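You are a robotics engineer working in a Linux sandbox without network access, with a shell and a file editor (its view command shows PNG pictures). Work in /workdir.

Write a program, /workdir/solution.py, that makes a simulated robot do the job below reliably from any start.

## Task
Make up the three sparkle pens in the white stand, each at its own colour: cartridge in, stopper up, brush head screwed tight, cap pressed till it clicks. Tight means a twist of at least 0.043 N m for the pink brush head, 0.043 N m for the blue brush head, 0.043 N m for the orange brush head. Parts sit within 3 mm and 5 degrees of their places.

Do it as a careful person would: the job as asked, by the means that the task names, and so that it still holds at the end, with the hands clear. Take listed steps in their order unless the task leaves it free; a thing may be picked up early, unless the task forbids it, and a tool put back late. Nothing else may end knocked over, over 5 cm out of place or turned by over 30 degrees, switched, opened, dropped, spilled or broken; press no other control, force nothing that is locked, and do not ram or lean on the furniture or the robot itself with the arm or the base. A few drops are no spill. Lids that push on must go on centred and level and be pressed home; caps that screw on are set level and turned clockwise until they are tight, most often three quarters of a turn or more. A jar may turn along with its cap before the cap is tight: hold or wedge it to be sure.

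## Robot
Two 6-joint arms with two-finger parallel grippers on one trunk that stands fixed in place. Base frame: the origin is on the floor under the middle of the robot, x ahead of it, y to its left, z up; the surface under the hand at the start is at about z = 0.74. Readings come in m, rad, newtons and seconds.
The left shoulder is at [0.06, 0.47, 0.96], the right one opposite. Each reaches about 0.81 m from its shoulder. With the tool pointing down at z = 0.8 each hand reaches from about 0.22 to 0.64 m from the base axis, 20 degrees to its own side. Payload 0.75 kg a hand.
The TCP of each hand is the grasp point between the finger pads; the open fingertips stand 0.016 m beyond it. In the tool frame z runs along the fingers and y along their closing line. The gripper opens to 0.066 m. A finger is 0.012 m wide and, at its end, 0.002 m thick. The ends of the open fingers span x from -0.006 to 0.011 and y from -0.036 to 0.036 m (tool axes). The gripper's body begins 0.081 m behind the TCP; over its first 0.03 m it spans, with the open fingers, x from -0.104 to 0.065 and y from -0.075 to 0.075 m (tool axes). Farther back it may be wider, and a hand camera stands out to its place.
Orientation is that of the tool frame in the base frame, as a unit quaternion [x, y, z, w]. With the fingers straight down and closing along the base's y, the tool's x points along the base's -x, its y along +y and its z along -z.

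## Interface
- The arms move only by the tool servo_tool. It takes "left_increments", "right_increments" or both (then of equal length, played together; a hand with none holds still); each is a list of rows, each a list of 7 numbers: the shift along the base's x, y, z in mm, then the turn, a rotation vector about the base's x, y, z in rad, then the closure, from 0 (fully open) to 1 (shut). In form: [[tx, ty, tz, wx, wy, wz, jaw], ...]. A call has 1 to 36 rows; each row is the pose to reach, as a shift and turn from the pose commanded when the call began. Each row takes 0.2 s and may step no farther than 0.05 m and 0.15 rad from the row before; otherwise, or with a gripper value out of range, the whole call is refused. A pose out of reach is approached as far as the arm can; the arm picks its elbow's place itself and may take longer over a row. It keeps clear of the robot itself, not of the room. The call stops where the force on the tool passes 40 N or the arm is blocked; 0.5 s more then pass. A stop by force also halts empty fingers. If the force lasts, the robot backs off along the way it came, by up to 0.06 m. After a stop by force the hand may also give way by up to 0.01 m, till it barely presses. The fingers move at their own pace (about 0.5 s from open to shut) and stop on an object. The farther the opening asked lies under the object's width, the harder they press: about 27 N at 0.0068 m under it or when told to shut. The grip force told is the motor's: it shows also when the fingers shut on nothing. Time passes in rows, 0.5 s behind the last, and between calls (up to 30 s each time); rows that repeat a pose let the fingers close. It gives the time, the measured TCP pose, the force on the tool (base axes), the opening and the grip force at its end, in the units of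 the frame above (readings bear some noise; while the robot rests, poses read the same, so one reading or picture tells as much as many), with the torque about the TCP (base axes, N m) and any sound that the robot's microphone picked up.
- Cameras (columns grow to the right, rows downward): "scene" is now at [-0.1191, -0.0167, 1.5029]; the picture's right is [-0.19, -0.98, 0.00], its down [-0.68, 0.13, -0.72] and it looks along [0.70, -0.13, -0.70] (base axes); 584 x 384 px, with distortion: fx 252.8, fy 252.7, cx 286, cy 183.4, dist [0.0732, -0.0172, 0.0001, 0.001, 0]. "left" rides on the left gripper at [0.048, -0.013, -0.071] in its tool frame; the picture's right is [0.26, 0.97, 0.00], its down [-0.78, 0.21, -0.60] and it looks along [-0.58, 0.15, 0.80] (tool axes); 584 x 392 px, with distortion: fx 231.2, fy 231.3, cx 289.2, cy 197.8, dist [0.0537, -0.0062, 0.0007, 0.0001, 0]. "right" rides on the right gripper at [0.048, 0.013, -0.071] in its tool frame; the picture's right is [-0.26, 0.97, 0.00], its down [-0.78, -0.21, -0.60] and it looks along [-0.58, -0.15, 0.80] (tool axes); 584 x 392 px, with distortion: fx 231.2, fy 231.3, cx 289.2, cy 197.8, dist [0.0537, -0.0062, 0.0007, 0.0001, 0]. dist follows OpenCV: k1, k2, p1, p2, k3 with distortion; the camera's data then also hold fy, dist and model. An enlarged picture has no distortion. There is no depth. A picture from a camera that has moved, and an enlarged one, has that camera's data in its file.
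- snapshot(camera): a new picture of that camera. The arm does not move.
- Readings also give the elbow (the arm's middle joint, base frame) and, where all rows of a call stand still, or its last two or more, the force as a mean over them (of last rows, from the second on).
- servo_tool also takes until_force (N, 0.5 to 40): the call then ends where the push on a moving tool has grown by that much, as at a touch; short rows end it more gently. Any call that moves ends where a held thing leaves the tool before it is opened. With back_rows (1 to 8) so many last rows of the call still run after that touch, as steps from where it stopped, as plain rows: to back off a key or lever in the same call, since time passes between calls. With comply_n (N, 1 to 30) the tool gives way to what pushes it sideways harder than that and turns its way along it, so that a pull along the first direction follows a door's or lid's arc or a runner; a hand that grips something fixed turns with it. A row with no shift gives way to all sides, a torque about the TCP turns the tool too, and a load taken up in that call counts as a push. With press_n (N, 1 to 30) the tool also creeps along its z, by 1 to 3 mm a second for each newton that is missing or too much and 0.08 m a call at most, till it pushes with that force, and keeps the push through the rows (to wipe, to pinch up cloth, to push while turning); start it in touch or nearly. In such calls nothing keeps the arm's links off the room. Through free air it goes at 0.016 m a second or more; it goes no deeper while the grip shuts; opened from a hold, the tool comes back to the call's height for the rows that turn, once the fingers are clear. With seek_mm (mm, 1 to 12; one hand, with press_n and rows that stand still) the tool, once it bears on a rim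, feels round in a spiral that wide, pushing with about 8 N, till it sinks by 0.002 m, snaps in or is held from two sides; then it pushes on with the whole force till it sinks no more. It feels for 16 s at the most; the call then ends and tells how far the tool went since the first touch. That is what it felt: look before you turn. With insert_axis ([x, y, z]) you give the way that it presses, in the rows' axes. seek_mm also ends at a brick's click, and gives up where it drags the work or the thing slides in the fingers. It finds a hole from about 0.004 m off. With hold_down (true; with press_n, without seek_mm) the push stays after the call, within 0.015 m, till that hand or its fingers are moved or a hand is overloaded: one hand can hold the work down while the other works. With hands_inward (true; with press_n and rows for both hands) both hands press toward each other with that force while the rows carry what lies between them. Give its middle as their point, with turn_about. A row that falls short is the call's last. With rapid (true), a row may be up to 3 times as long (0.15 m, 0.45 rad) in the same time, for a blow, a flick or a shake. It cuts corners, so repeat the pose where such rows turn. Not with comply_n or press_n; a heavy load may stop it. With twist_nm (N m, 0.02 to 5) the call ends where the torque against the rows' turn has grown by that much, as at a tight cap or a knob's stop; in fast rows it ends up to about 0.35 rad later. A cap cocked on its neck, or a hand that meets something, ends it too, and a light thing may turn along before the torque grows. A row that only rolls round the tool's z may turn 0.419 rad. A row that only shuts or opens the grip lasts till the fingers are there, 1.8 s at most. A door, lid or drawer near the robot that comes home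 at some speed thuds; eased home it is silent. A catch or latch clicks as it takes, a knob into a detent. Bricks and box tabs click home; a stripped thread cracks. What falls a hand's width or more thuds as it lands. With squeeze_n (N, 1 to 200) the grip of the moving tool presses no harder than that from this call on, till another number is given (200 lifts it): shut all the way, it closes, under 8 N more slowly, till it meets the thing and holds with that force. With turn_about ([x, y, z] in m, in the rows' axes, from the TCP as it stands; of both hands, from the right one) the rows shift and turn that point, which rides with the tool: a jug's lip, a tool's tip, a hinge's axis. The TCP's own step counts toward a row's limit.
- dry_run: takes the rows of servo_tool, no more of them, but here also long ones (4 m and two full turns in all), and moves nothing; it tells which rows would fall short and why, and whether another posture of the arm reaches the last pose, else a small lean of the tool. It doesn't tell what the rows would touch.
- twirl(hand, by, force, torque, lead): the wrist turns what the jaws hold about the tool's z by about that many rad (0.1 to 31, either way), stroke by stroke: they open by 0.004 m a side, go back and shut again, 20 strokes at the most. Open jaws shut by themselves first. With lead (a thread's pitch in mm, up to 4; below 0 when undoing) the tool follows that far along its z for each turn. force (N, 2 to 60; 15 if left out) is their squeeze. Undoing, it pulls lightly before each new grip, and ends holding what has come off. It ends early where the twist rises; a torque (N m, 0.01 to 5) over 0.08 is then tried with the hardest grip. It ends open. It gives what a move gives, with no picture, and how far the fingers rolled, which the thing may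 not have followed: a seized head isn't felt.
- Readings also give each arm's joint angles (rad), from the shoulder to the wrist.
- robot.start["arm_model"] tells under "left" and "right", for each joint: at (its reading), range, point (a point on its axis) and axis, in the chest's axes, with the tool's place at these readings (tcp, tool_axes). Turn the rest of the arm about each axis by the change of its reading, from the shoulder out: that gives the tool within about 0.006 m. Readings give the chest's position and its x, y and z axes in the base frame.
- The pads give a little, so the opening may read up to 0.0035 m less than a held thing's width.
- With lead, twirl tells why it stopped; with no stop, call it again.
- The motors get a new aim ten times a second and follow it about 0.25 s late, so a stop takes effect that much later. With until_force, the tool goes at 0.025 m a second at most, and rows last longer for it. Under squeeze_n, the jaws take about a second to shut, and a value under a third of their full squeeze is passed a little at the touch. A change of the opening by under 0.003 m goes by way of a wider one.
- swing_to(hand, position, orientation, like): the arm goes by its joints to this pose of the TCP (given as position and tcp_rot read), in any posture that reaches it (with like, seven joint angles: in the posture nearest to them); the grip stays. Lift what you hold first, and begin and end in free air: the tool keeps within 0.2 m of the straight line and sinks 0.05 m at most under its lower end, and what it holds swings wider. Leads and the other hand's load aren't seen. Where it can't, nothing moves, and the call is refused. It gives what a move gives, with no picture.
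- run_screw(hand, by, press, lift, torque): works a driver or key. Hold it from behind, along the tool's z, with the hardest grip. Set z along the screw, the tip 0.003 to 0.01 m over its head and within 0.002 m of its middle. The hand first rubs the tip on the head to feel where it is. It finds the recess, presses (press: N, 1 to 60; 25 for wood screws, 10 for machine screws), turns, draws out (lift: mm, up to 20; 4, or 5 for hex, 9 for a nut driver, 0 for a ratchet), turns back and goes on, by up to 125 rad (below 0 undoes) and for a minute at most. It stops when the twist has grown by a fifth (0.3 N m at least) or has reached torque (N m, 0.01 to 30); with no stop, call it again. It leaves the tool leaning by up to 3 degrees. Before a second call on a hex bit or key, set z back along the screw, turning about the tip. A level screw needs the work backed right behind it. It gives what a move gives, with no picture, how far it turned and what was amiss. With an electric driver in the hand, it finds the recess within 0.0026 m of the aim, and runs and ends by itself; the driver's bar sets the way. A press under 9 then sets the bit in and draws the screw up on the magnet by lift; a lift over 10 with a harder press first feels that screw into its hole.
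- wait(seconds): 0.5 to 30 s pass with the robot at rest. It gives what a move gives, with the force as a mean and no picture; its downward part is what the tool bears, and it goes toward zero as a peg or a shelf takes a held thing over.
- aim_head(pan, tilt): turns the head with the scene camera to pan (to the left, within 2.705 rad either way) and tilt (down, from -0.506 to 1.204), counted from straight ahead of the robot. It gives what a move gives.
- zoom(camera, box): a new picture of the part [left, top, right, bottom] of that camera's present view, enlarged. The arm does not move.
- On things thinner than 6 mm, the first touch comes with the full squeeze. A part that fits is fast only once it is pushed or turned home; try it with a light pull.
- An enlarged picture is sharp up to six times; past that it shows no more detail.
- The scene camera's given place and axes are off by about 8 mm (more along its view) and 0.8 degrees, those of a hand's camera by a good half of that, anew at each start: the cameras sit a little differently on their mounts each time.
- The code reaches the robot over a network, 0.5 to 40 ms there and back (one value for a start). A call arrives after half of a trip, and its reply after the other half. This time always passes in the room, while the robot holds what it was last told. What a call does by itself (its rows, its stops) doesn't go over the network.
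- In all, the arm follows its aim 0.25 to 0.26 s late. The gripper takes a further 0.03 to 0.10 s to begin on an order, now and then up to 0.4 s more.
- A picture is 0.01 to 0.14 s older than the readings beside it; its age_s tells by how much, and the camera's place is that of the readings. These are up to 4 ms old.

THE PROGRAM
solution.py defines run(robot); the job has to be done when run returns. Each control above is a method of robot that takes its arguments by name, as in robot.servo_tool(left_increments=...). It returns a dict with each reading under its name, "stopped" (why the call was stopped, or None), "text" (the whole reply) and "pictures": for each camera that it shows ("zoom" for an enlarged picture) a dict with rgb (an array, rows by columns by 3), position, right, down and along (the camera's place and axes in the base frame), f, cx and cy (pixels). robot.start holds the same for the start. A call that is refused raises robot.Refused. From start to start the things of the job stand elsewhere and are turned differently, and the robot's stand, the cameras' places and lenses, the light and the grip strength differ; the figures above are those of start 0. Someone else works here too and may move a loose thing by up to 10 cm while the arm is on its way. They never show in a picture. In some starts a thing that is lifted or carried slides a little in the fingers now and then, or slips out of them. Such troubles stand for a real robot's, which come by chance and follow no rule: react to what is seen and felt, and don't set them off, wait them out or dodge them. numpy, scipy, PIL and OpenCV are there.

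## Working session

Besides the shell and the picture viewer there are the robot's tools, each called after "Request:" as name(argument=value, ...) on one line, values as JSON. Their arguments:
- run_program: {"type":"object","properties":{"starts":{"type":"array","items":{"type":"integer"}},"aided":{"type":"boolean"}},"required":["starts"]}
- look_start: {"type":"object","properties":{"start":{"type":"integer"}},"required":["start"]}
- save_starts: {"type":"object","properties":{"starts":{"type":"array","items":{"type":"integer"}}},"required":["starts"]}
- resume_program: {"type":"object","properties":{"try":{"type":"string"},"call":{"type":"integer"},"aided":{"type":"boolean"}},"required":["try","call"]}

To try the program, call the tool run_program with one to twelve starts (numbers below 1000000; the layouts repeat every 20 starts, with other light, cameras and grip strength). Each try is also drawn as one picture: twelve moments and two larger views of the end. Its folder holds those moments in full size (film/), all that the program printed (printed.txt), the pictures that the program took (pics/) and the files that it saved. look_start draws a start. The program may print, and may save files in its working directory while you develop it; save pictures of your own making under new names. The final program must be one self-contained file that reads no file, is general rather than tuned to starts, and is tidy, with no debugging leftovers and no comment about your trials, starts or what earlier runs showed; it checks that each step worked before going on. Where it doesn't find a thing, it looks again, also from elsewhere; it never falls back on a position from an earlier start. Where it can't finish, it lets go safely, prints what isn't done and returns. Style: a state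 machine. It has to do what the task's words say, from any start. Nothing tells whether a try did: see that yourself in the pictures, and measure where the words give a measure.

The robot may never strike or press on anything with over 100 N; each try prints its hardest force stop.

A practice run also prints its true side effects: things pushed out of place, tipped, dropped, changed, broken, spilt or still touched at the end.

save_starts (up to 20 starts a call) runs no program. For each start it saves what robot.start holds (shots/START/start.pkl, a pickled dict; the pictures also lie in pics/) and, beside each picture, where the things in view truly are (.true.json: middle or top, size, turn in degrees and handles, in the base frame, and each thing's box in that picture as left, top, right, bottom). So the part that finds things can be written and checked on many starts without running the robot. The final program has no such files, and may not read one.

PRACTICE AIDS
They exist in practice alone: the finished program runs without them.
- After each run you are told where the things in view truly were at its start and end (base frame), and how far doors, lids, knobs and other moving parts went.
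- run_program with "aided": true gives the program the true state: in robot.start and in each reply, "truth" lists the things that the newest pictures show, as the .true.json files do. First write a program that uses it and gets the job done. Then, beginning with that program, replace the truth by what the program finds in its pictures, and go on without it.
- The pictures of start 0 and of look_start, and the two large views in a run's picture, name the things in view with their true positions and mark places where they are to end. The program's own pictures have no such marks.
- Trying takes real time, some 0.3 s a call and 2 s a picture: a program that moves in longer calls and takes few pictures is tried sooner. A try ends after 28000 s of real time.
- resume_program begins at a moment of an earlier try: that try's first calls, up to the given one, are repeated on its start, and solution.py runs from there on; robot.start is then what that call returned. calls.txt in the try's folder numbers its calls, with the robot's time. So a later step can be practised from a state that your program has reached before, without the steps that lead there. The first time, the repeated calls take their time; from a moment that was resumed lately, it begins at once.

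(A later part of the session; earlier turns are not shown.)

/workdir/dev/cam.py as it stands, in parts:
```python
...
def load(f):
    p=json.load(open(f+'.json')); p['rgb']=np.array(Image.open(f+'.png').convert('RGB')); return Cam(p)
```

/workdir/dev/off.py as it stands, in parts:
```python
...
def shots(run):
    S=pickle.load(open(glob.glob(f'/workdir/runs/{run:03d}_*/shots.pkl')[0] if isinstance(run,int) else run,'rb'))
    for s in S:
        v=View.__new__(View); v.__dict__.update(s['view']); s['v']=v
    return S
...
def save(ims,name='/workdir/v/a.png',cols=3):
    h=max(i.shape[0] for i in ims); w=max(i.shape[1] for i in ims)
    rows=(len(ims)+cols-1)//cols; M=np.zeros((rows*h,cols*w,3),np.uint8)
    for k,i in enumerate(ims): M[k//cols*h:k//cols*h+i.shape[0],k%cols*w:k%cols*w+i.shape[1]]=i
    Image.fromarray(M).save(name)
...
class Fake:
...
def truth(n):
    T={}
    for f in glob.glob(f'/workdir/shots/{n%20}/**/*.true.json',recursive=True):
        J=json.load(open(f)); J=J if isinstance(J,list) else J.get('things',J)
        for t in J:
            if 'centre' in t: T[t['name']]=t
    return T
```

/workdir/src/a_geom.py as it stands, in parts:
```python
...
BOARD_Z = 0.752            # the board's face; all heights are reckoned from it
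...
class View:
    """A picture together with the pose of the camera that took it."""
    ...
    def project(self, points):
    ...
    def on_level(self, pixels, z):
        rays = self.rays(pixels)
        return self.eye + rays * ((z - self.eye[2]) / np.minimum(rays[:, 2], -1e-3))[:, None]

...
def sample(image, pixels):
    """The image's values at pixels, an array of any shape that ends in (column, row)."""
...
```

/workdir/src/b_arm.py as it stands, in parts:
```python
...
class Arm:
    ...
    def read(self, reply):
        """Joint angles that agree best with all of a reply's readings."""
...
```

Request:
run_program(starts=[6,15,18,10])

```text
start 6: the program ran to its end; ended at 74 s after 64 calls; force stops 0; side effects: none; picture: runs/023_start6/film.png
truly, at the start (base frame, m): pink pen barrel middle [0.47, 0.28, 0.797], turned -90.0 degrees; pink ink cartridge middle [0.34, 0.225, 0.793], turned -90.0 degrees; blue pen barrel middle [0.47, 0.225, 0.797], turned -76.0 degrees; blue ink cartridge middle [0.34, 0.335, 0.793], turned -90.0 degrees; orange pen barrel middle [0.47, 0.335, 0.797], turned -110.0 degrees; orange ink cartridge middle [0.34, 0.28, 0.793], turned -90.0 degrees; pink brush head middle [0.512, -0.261, 0.776], turned 164.0 degrees; pink brush cap middle [0.388, -0.158, 0.77], turned -50.0 degrees; blue brush head middle [0.431, -0.098, 0.776], turned 26.0 degrees; blue brush cap middle [0.351, -0.317, 0.748], turned -179.0 degrees; orange brush head middle [0.55, -0.159, 0.776], turned 91.0 degrees; orange brush cap middle [0.331, -0.118, 0.77], turned -42.0 degrees; pen stand middle [0.44, 0.07, 0.767], turned -90.0 degrees; black project board middle [0.4, 0.07, 0.756], turned -90.0 degrees; address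 label middle [0.526, 0.51, 0.815], turned -90.0 degrees; label feeder middle [0.566, 0.51, 0.777], turned -90.0 degrees
truly, at the end (base frame, m): pink pen barrel middle [0.47, 0.28, 0.797], turned -90.0 degrees; pink ink cartridge middle [0.34, 0.225, 0.793], turned -90.0 degrees; blue pen barrel middle [0.47, 0.225, 0.797], turned -76.0 degrees; blue ink cartridge middle [0.34, 0.335, 0.793], turned -90.0 degrees; orange pen barrel middle [0.47, 0.335, 0.797], turned -110.0 degrees; orange ink cartridge middle [0.34, 0.28, 0.793], turned -90.0 degrees; pink brush head middle [0.512, -0.261, 0.776], turned 164.0 degrees; pink brush cap middle [0.388, -0.158, 0.77], turned -50.0 degrees; blue brush head middle [0.431, -0.098, 0.776], turned 26.0 degrees; blue brush cap middle [0.351, -0.317, 0.748], turned -179.0 degrees; orange brush head middle [0.55, -0.159, 0.776], turned 91.0 degrees; orange brush cap middle [0.331, -0.118, 0.77], turned -42.0 degrees; red mailer right inner wall middle [0.36, 0.572, 0.741], turned to 0.0 degrees (shut 90.0, open 0.0); red mailer right wall top middle [0.36, 0.604, 0.741], turned to 0.0 degrees (shut 90.0, open 0.0); address label middle [0.526, 0.51, 0.815], turned -90.0 degrees; red mailer right front ear middle [0.275, 0.645, 0.741], turned to -0.0 degrees (shut 90.0, open 0.0)
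truly, parts that move: red mailer right inner wall turns from 90 (shut) to 0 (open) degrees: 0 at the start, 0 to 0 on the way, 0 at the end; red mailer right wall top turns from 90 (shut) to 0 (open) degrees: 0 at the start, 0 to 0 on the way, 0 at the end; red mailer right front ear turns from 90 (shut) to 0 (open) degrees: -0 at the start, -0 to -0 on the way, -0 at the end
layout (np.float64(0.0), 6)

start 15: the program ran to its end; ended at 73 s after 64 calls; force stops 0; side effects: none; picture: runs/023_start15/film.png
truly, at the start (base frame, m): pink pen barrel middle [0.42, 0.13, 0.797], turned -90.0 degrees; pink ink cartridge middle [0.29, 0.075, 0.793], turned -90.0 degrees; blue pen barrel middle [0.42, 0.075, 0.797], turned -76.0 degrees; blue ink cartridge middle [0.29, 0.185, 0.793], turned -90.0 degrees; orange pen barrel middle [0.42, 0.185, 0.797], turned -110.0 degrees; orange ink cartridge middle [0.29, 0.13, 0.793], turned -90.0 degrees; pink brush head middle [0.441, -0.478, 0.749], turned 163.0 degrees; pink brush cap middle [0.324, -0.311, 0.77], turned -147.0 degrees; blue brush head middle [0.475, -0.256, 0.776], turned -115.0 degrees; blue brush cap middle [0.291, -0.383, 0.77], turned 165.0 degrees; orange brush head middle [0.462, -0.334, 0.776], turned 148.0 degrees; orange brush cap middle [0.322, -0.19, 0.77], turned 94.0 degrees; pen stand middle [0.39, -0.08, 0.767], turned -90.0 degrees; black project board middle [0.35, -0.08, 0.756], turned -90.0 degrees; sparkle pen leaflet middle [0.663, -0.049, 0.873], turned -92.0 degrees
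truly, at the end (base frame, m): pink pen barrel middle [0.42, 0.13, 0.797], turned -90.0 degrees; pink ink cartridge middle [0.29, 0.075, 0.793], turned -90.0 degrees; blue pen barrel middle [0.42, 0.075, 0.797], turned -76.0 degrees; blue ink cartridge middle [0.29, 0.185, 0.793], turned -90.0 degrees; orange pen barrel middle [0.42, 0.185, 0.797], turned -110.0 degrees; orange ink cartridge middle [0.29, 0.13, 0.793], turned -90.0 degrees; pink brush head middle [0.441, -0.478, 0.749], turned 163.0 degrees; pink brush cap middle [0.324, -0.311, 0.77], turned -147.0 degrees; blue brush head middle [0.475, -0.256, 0.776], turned -115.0 degrees; blue brush cap middle [0.291, -0.383, 0.77], turned 165.0 degrees; orange brush head middle [0.462, -0.334, 0.776], turned 148.0 degrees; orange brush cap middle [0.322, -0.19, 0.77], turned 94.0 degrees; red mailer middle [0.31, 0.61, 0.741], turned -90.0 degrees; red mailer right outer wall middle [0.31, 0.487, 0.741], turned to -0.0 degrees (shut 90.0, open 0.0); red mailer front wall middle [0.224, 0.61, 0.741], turned to 0.0 degrees (shut 90.0, open 0.0); red mailer right front ear middle [0.225, 0.495, 0.741], turned to -0.0 degrees (shut 90.0, open 0.0)
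truly, parts that move: red mailer right outer wall turns from 90 (shut) to 0 (open) degrees: -0 at the start, -0 to -0 on the way, -0 at the end; red mailer front wall turns from 90 (shut) to 0 (open) degrees: 0 at the start, 0 to 0 on the way, 0 at the end; red mailer right front ear turns from 90 (shut) to 0 (open) degrees: -0 at the start, -0 to -0 on the way, -0 at the end; red mailer right inner wall turns from 90 (shut) to 0 (open) degrees: 0 at the start, 0 to 0 on the way, 0 at the end
layout (np.float64(0.0), 15)

start 18: the program ran to its end; ended at 69 s after 64 calls; force stops 0; side effects: none; picture: runs/023_start18/film.png
truly, at the start (base frame, m): pink pen barrel middle [0.47, 0.23, 0.797], turned -90.0 degrees; pink ink cartridge middle [0.34, 0.175, 0.793], turned -90.0 degrees; blue pen barrel middle [0.47, 0.175, 0.797], turned -76.0 degrees; blue ink cartridge middle [0.34, 0.285, 0.793], turned -90.0 degrees; orange pen barrel middle [0.47, 0.285, 0.797], turned -110.0 degrees; orange ink cartridge middle [0.34, 0.23, 0.793], turned -90.0 degrees; pink brush head middle [0.518, -0.229, 0.776], turned -174.0 degrees; pink brush cap middle [0.414, -0.17, 0.77], turned -127.0 degrees; blue brush head middle [0.455, -0.088, 0.776], turned -32.0 degrees; blue brush cap middle [0.42, -0.207, 0.77], turned 57.0 degrees; orange brush head middle [0.596, -0.158, 0.749], turned 91.0 degrees; orange brush cap middle [0.37, -0.13, 0.77], turned 38.0 degrees; pen stand middle [0.44, 0.02, 0.767], turned -90.0 degrees; black project board middle [0.4, 0.02, 0.756], turned -90.0 degrees; address label middle [0.526, 0.46, 0.815], turned -90.0 degrees
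truly, at the end (base frame, m): pink pen barrel middle [0.47, 0.23, 0.797], turned -90.0 degrees; pink ink cartridge middle [0.34, 0.175, 0.793], turned -90.0 degrees; blue pen barrel middle [0.47, 0.175, 0.797], turned -76.0 degrees; blue ink cartridge middle [0.34, 0.285, 0.793], turned -90.0 degrees; orange pen barrel middle [0.47, 0.285, 0.797], turned -110.0 degrees; orange ink cartridge middle [0.34, 0.23, 0.793], turned -90.0 degrees; pink brush head middle [0.518, -0.229, 0.776], turned -174.0 degrees; pink brush cap middle [0.414, -0.17, 0.77], turned -127.0 degrees; blue brush head middle [0.455, -0.088, 0.776], turned -32.0 degrees; blue brush cap middle [0.42, -0.207, 0.77], turned 57.0 degrees; orange brush head middle [0.596, -0.158, 0.749], turned 91.0 degrees; orange brush cap middle [0.37, -0.13, 0.77], turned 38.0 degrees; sparkle pen leaflet middle [0.722, -0.006, 0.873], turned -93.0 degrees; pen stand middle [0.44, 0.02, 0.767], turned -90.0 degrees; red mailer right front ear middle [0.275, 0.595, 0.741], turned to -0.0 degrees (shut 90.0, open 0.0); red mailer right wall top middle [0.36, 0.554, 0.741], turned to 0.0 degrees (shut 90.0, open 0.0)
truly, parts that move: red mailer right front ear turns from 90 (shut) to 0 (open) degrees: -0 at the start, -0 to -0 on the way, -0 at the end; red mailer right wall top turns from 90 (shut) to 0 (open) degrees: 0 at the start, 0 to 0 on the way, 0 at the end; red mailer right outer wall turns from 90 (shut) to 0 (open) degrees: -0 at the start, -0 to -0 on the way, -0 at the end; red mailer right inner wall turns from 90 (shut) to 0 (open) degrees: 0 at the start, 0 to 0 on the way, 0 at the end
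layout (np.float64(0.0), 18)
orange brush head no grid

start 10: the program ran to its end; ended at 64 s after 54 calls; force stops 0; side effects: none; picture: runs/023_start10/film.png
truly, at the start (base frame, m): pink pen barrel middle [0.57, 0.18, 0.797], turned -90.0 degrees; pink ink cartridge middle [0.44, 0.125, 0.793], turned -90.0 degrees; blue pen barrel middle [0.57, 0.125, 0.797], turned -76.0 degrees; blue ink cartridge middle [0.44, 0.235, 0.793], turned -90.0 degrees; orange pen barrel middle [0.57, 0.235, 0.797], turned -110.0 degrees; orange ink cartridge middle [0.44, 0.18, 0.793], turned -90.0 degrees; pink brush head middle [0.497, -0.331, 0.776], turned 138.0 degrees; pink brush cap middle [0.37, -0.244, 0.77], turned 81.0 degrees; blue brush head middle [0.625, -0.19, 0.776], turned -56.0 degrees; blue brush cap middle [0.471, -0.384, 0.77], turned -110.0 degrees; orange brush head middle [0.542, -0.247, 0.776], turned 29.0 degrees; orange brush cap middle [0.387, -0.199, 0.77], turned 132.0 degrees; pen stand middle [0.54, -0.03, 0.767], turned -90.0 degrees; black project board middle [0.5, -0.03, 0.756], turned -90.0 degrees
truly, at the end (base frame, m): pink pen barrel middle [0.57, 0.18, 0.797], turned -90.0 degrees; pink ink cartridge middle [0.44, 0.125, 0.793], turned -90.0 degrees; blue pen barrel middle [0.57, 0.125, 0.797], turned -76.0 degrees; blue ink cartridge middle [0.44, 0.235, 0.793], turned -90.0 degrees; orange pen barrel middle [0.57, 0.235, 0.797], turned -110.0 degrees; orange ink cartridge middle [0.44, 0.18, 0.793], turned -90.0 degrees; pink brush head middle [0.497, -0.331, 0.776], turned 138.0 degrees; pink brush cap middle [0.37, -0.244, 0.77], turned 81.0 degrees; blue brush head middle [0.625, -0.19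, 0.776], turned -56.0 degrees; blue brush cap middle [0.471, -0.384, 0.77], turned -110.0 degrees; orange brush head middle [0.542, -0.247, 0.776], turned 29.0 degrees; orange brush cap middle [0.387, -0.199, 0.77], turned 132.0 degrees; red mailer right front ear middle [0.375, 0.545, 0.741], turned to -0.0 degrees (shut 90.0, open 0.0); red mailer front wall middle [0.374, 0.66, 0.741], turned to 0.0 degrees (shut 90.0, open 0.0); red mailer right outer wall middle [0.46, 0.537, 0.741], turned to -0.0 degrees (shut 90.0, open 0.0); red mailer right wall top middle [0.46, 0.504, 0.741], turned to 0.0 degrees (shut 90.0, open 0.0)
truly, parts that move: red mailer right front ear turns from 90 (shut) to 0 (open) degrees: -0 at the start, -0 to -0 on the way, -0 at the end; red mailer front wall turns from 90 (shut) to 0 (open) degrees: 0 at the start, 0 to 0 on the way, 0 at the end; red mailer right outer wall turns from 90 (shut) to 0 (open) degrees: -0 at the start, -0 to -0 on the way, -0 at the end; red mailer right wall top turns from 90 (shut) to 0 (open) degrees: 0 at the start, 0 to 0 on the way, 0 at the end; red mailer right inner wall turns from 90 (shut) to 0 (open) degrees: 0 at the start, 0 to 0 on the way, 0 at the end
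layout (np.float64(0.0), 10)
```

```bash
cd /workdir; cat > /tmp/t.py <<'E'
exec(open('/workdir/dev/off.py').read())
ims=[]
for n in (6,15,18):
    S=shots(f'/workdir/runs/023_start{n}/shots.pkl')
    ims+= [cv2.resize(s['v'].rgb,(380,254),interpolation=cv2.INTER_AREA) for s in S if s['tag']=='righthalf' or s['tag']=='lyingz' or (s['tag']=='lying' and 'side' not in s)]
save(ims,cols=5)
E
python3 /tmp/t.py
```

```text
(no output)
```

View /workdir/v/a.png

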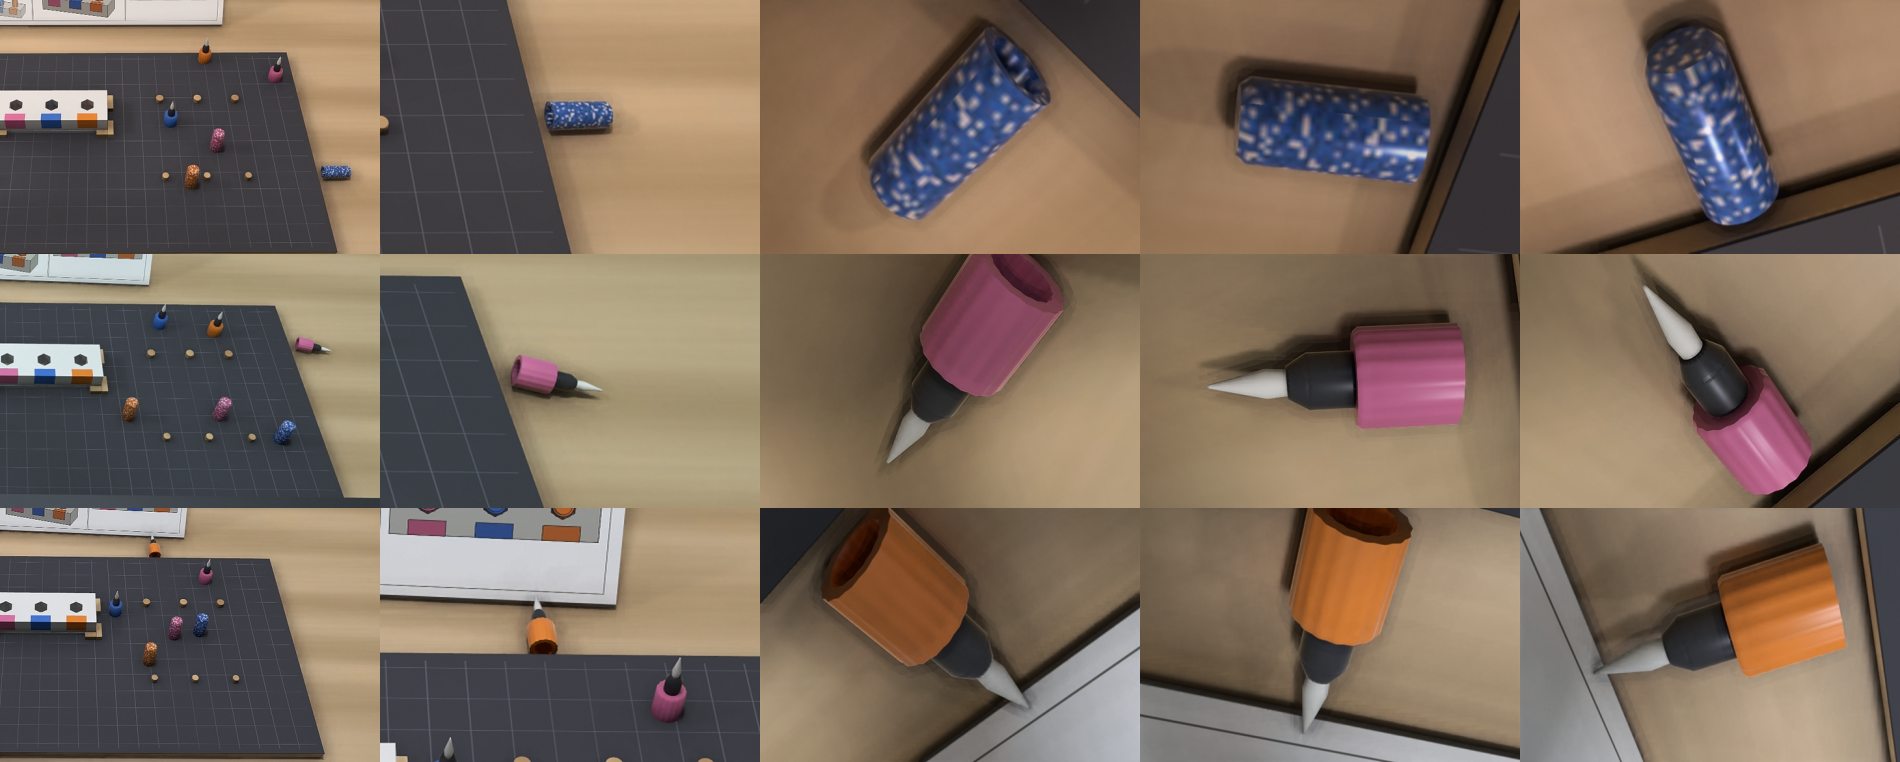

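```bash
cd /workdir; cat > /tmp/t.py <<'E'
exec(open('/workdir/dev/off.py').read())
def lc(p):
    p=np.log(np.asarray(p,float)+4); return np.stack([p[...,0]-p[...,1],p[...,2]-p[...,1]],-1)
for n in range(20):
    T=truth(n); c=np.array(T['pink pen barrel']['centre'])+[-0.07,-0.21,0]; c[2]=BOARD_Z
    v=View(Fake(n).start['pictures']['scene'])
    g=np.mgrid[-0.1:0.15:0.01,-0.33:0.33:0.01].reshape(2,-1).T; P=c+np.c_[g,0*g[:,0]]
    px=sample(v.rgb,v.project(P)); b=np.median(px[(px.mean(1)>38)&(px.mean(1)<110)],0)
    u=v.project(c+[0.04,0,0.03]).astype(int); w=v.rgb[u[1]-14:u[1]+14,u[0]-25:u[0]+25].reshape(-1,3); w=w[w.min(1)>=np.percentile(w.min(1),92)].mean(0)
    g=np.mgrid[-0.05:0.2:0.01,-0.5:-0.42:0.01].reshape(2,-1).T; px=sample(v.rgb,v.project(c+np.c_[g,0*g[:,0]])); wood=np.median(px[px.mean(1)>90],0)
    lf=T.get('sparkle pen leaflet')
    print(n,'board',b,lc(b),'white',w.round(),lc(w)-lc(b),'wood',lc(wood)-lc(b),lf and ((np.array(lf['centre'])-c).round(3),lf['yaw'],lf['size'] if n==0 else ''))
E
python3 /tmp/t.py 2>&1 | cut -c1-190; python3 -c "
import pickle;s=pickle.load(open('/workdir/shots/0/start.pkl','rb'));print(s['arm_model']['left'])"
```

```text
0 board [72. 73. 81.] [-0.01  0.1 ] white [249. 250. 248.] [ 0.01 -0.1 ] wood [ 0.14 -0.3 ] None
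1 board [64. 60. 61.] [0.06 0.02] white [240. 231. 222.] [-0.02 -0.05] wood [ 0.13 -0.31] (array([0.31, 0.08, 0.12]), -82.0, '')
2 board [62. 62. 65.] [0.   0.04] white [219. 218. 215.] [ 0.   -0.06] wood [ 0.14 -0.31] None
3 board [103.  98.  94.] [ 0.05 -0.04] white [255. 255. 255.] [-0.05  0.04] wood [-0.05  0.04] None
4 board [73. 67. 70.] [0.08 0.04] white [254. 242. 237.] [-0.03 -0.06] wood [ 0.12 -0.3 ] None
5 board [67. 63. 64.] [0.06 0.01] white [245. 237. 230.] [-0.03 -0.05] wood [ 0.12 -0.29] (array([0.33, 0.08, 0.12]), -79.0, '')
6 board [57. 54. 58.] [0.05 0.07] white [218. 209. 206.] [-0.01 -0.08] wood [ 0.13 -0.34] None
7 board [79. 79. 89.] [0.   0.11] white [255. 255. 255.] [ 0.   -0.11] wood [ 0.13 -0.3 ] (array([0.3 , 0.09, 0.12]), -90.0, '')
8 board [55. 55. 60.] [0.   0.08] white [213. 212. 215.] [ 0.01 -0.07] wood [ 0.15 -0.31] (array([ 0.32, -0.  ,  0.12]), -79.0, '')
9 board [68. 71. 80.] [-0.04  0.11] white [242. 245. 251.] [ 0.03 -0.09] wood [ 0.15 -0.3 ] None
10 board [63. 63. 68.] [0.   0.07] white [231. 228. 230.] [ 0.01 -0.07] wood [ 0.15 -0.3 ] None
11 board [67. 67. 70.] [0.   0.04] white [242. 241. 236.] [ 0.01 -0.06] wood [ 0.15 -0.3 ] None
12 board [49. 47. 51.] [0.04 0.08] white [192. 184. 183.] [ 0.   -0.08] wood [ 0.15 -0.34] None
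13 board [48. 48. 53.] [0.   0.09] white [181. 180. 183.] [ 0.   -0.08] wood [ 0.14 -0.32] (array([ 0.31, -0.  ,  0.12]), -82.0, '')
14 board [60. 60. 69.] [0.   0.13] white [224. 224. 232.] [ 0.  -0.1] wood [ 0.14 -0.32] None
15 board [55. 59. 65.] [-0.07  0.09] white [210. 218. 220.] [ 0.03 -0.08] wood [ 0.15 -0.33] (array([0.31, 0.03, 0.12]), -92.0, '')
16 board [58. 57. 57.] [0.02 0.  ] white [214. 210. 200.] [ 0.   -0.05] wood [ 0.14 -0.32] (array([ 0.31, -0.08,  0.12]), -88.0, '')
17 board [59. 60. 68.] [-0.02  0.12] white [220. 222. 230.] [ 0.01 -0.09] wood [ 0.14 -0.31] None
18 board [59. 59. 66.] [0.   0.11] white [228. 228. 232.] [ 0.   -0.09] wood [ 0.14 -0.33] None
19 board [65. 66. 74.] [-0.01  0.11] white [243. 245. 250.] [ 0.01 -0.09] wood [ 0.14 -0.31] (array([0.33, 0.06, 0.12]), -87.0, '')
{'at': [0.88157, 0.16912, 0.0, 1.3062, 0.00052, 1.68651, 0.87877], 'range': [[-3.05433, 3.05433], [-1.81514, 1.22173], [0.0, 0.0], [0.03491, 3.10669], [-3.05433, 3.05433], [-1.8326, 2.19911], [-3.05433, 3.05433]], 'point': [[0.06, 0.47, -0.0481], [0.06, 0.47, 0.0], [0.06, 0.47, 0.0], [0.1294, 0.3857, 0.2857], [0.256, 0.2321, 0.3048], [0.3193, 0.1553, 0.3143], [0.3179, 0.1569, 0.2096]], 'axis': [[0.0, 0.0, -1.0], [0.7718, 0.6359, 0.0], [0.0, 0.0, 0.0], [0.7718, 0.6359, 0.0], [-0.633, 0.7683, -0.0954], [0.7718, 0.6359, -0.0005], [0.0132, -0.0152, 0.9998]], 'slides': [False, False, False, False, False, False, False], 'tcp': [0.3168, 0.1583, 0.1146], 'tool_axes': [[-0.9999, 0.0021, 0.0124], [0.0023, 0.9999, 0.0152], [-0.0124, 0.0152, -0.9998]]}
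```

```bash
cd /workdir; cat > /tmp/t.py <<'E'
exec(open('/workdir/dev/off.py').read())
print(truth(15)['sparkle pen leaflet']); print(truth(6).get('label feeder'))
# chroma histograms, hand zooms and scene zooms
ims=[]
for n in (6,15,18,10):
    S=shots(f'/workdir/runs/023_start{n}/shots.pkl')
    px=np.concatenate([cv2.GaussianBlur(s['v'].rgb,(0,0),1.0).reshape(-1,3) for s in S if s['tag'].endswith('z') or 'half' in s['tag']]).astype(float)
    px=px[px.max(1)>45]; p=np.log(px+12); u,v=p[:,0]-p[:,1],p[:,2]-p[:,1]
    H=np.histogram2d(-v,u,bins=[np.arange(-1.2,1.8,0.01),np.arange(-1.5,1.5,0.01)])[0]
    im=cv2.applyColorMap((np.clip(np.log1p(H)/9,0,1)*255).astype(np.uint8),cv2.COLORMAP_TURBO)[...,::-1]; im=cv2.resize(im,(450,450),interpolation=cv2.INTER_NEAREST)
    for k in range(-3,4):
        im[:,int((k*0.5+1.5)*150)%450]=128 if k else 255; im[int((k*0.5+1.2)*150)%450]=128 if k else 255
    ims.append(im)
S=shots(f'/workdir/runs/023_start6/shots.pkl')
ims+=[cv2.resize(s['v'].rgb,(450,302),interpolation=cv2.INTER_AREA) for s in S if s['tag'] in('pink pen barrelz','pink ink cartridgez','orange ink cartridgez','pink brush capz')]
save(ims,cols=4)
E
python3 /tmp/t.py
```

```text
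{'name': 'sparkle pen leaflet', 'centre': [0.663, -0.049, 0.873], 'size': [0.42, 0.193, 0.265], 'yaw': -92.0, 'tilt': 0, 'foot_top_z': [0.74, 1.005], 'box': [21, 197, 304, 400]}
{'name': 'label feeder', 'centre': [0.566, 0.51, 0.777], 'size': [0.12, 0.118, 0.075], 'yaw': -90.0, 'tilt': 0, 'foot_top_z': [0.74, 0.815], 'box': [354, 218, 449, 277]}
```

View /workdir/v/a.png

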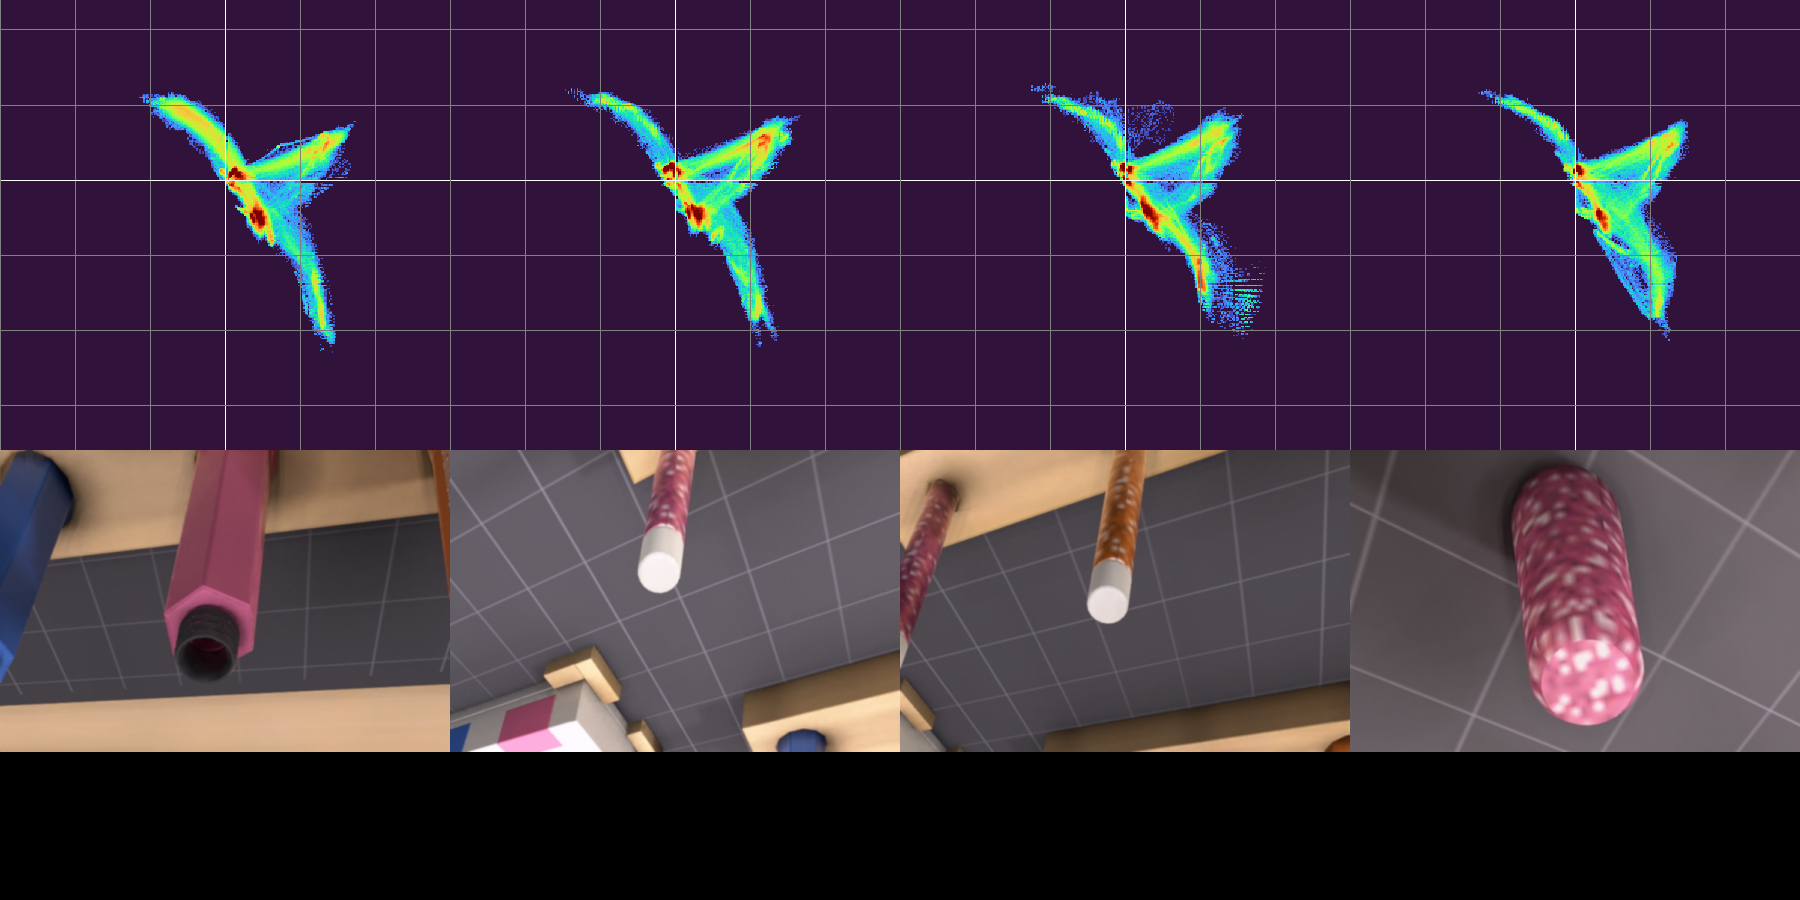

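```bash
cd /workdir; ls runs/023_start15/film | head -20; cat > /tmp/t.py <<'E'
exec(open('/workdir/dev/off.py').read())
S=shots(f'/workdir/runs/023_start15/shots.pkl')
v=S[0]['v']; print(v.eye, v.frame[:3,2])
g=v.rgb.astype(int).sum(2)[:,330]; print([(r,g[r]) for r in range(245,275,2)])
for r in (256,258,260):
  for z in (0.752,0.78,0.80,0.83,0.85): print(r,z,v.on_level([[330,r]],z).round(3)[0][0],end='; ')
  print()
f=sorted(glob.glob('/workdir/runs/023_start15/film/*'))
ims=[np.array(Image.open(x).convert('RGB')) for x in (f[3],f[-1])]
print(ims[0].shape)
save([cv2.resize(i,(640,int(640*i.shape[0]/i.shape[1]))) for i in ims],cols=2)
E
python3 /tmp/t.py
```

```text
00_0s.png
01_7s.png
02_8s.png
03_15s.png
04_20s.png
05_26s.png
06_40s.png
07_47s.png
08_54s.png
09_63s.png
10_68s.png
11_73s.png
[-0.12 -0.    1.5 ] [ 0.66 -0.   -0.75]
[(245, np.int64(171)), (247, np.int64(171)), (249, np.int64(171)), (251, np.int64(180)), (253, np.int64(176)), (255, np.int64(175)), (257, np.int64(174)), (259, np.int64(180)), (261, np.int64(172)), (263, np.int64(219)), (265, np.int64(218)), (267, np.int64(222)), (269, np.int64(219)), (271, np.int64(223)), (273, np.int64(227))]
256 0.752 0.237; 256 0.78 0.224; 256 0.8 0.214; 256 0.83 0.2; 256 0.85 0.19; 
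258 0.752 0.231; 258 0.78 0.218; 258 0.8 0.208; 258 0.83 0.194; 258 0.85 0.184; 
260 0.752 0.225; 260 0.78 0.212; 260 0.8 0.202; 260 0.83 0.188; 260 0.85 0.179; 
(400, 640, 3)
```

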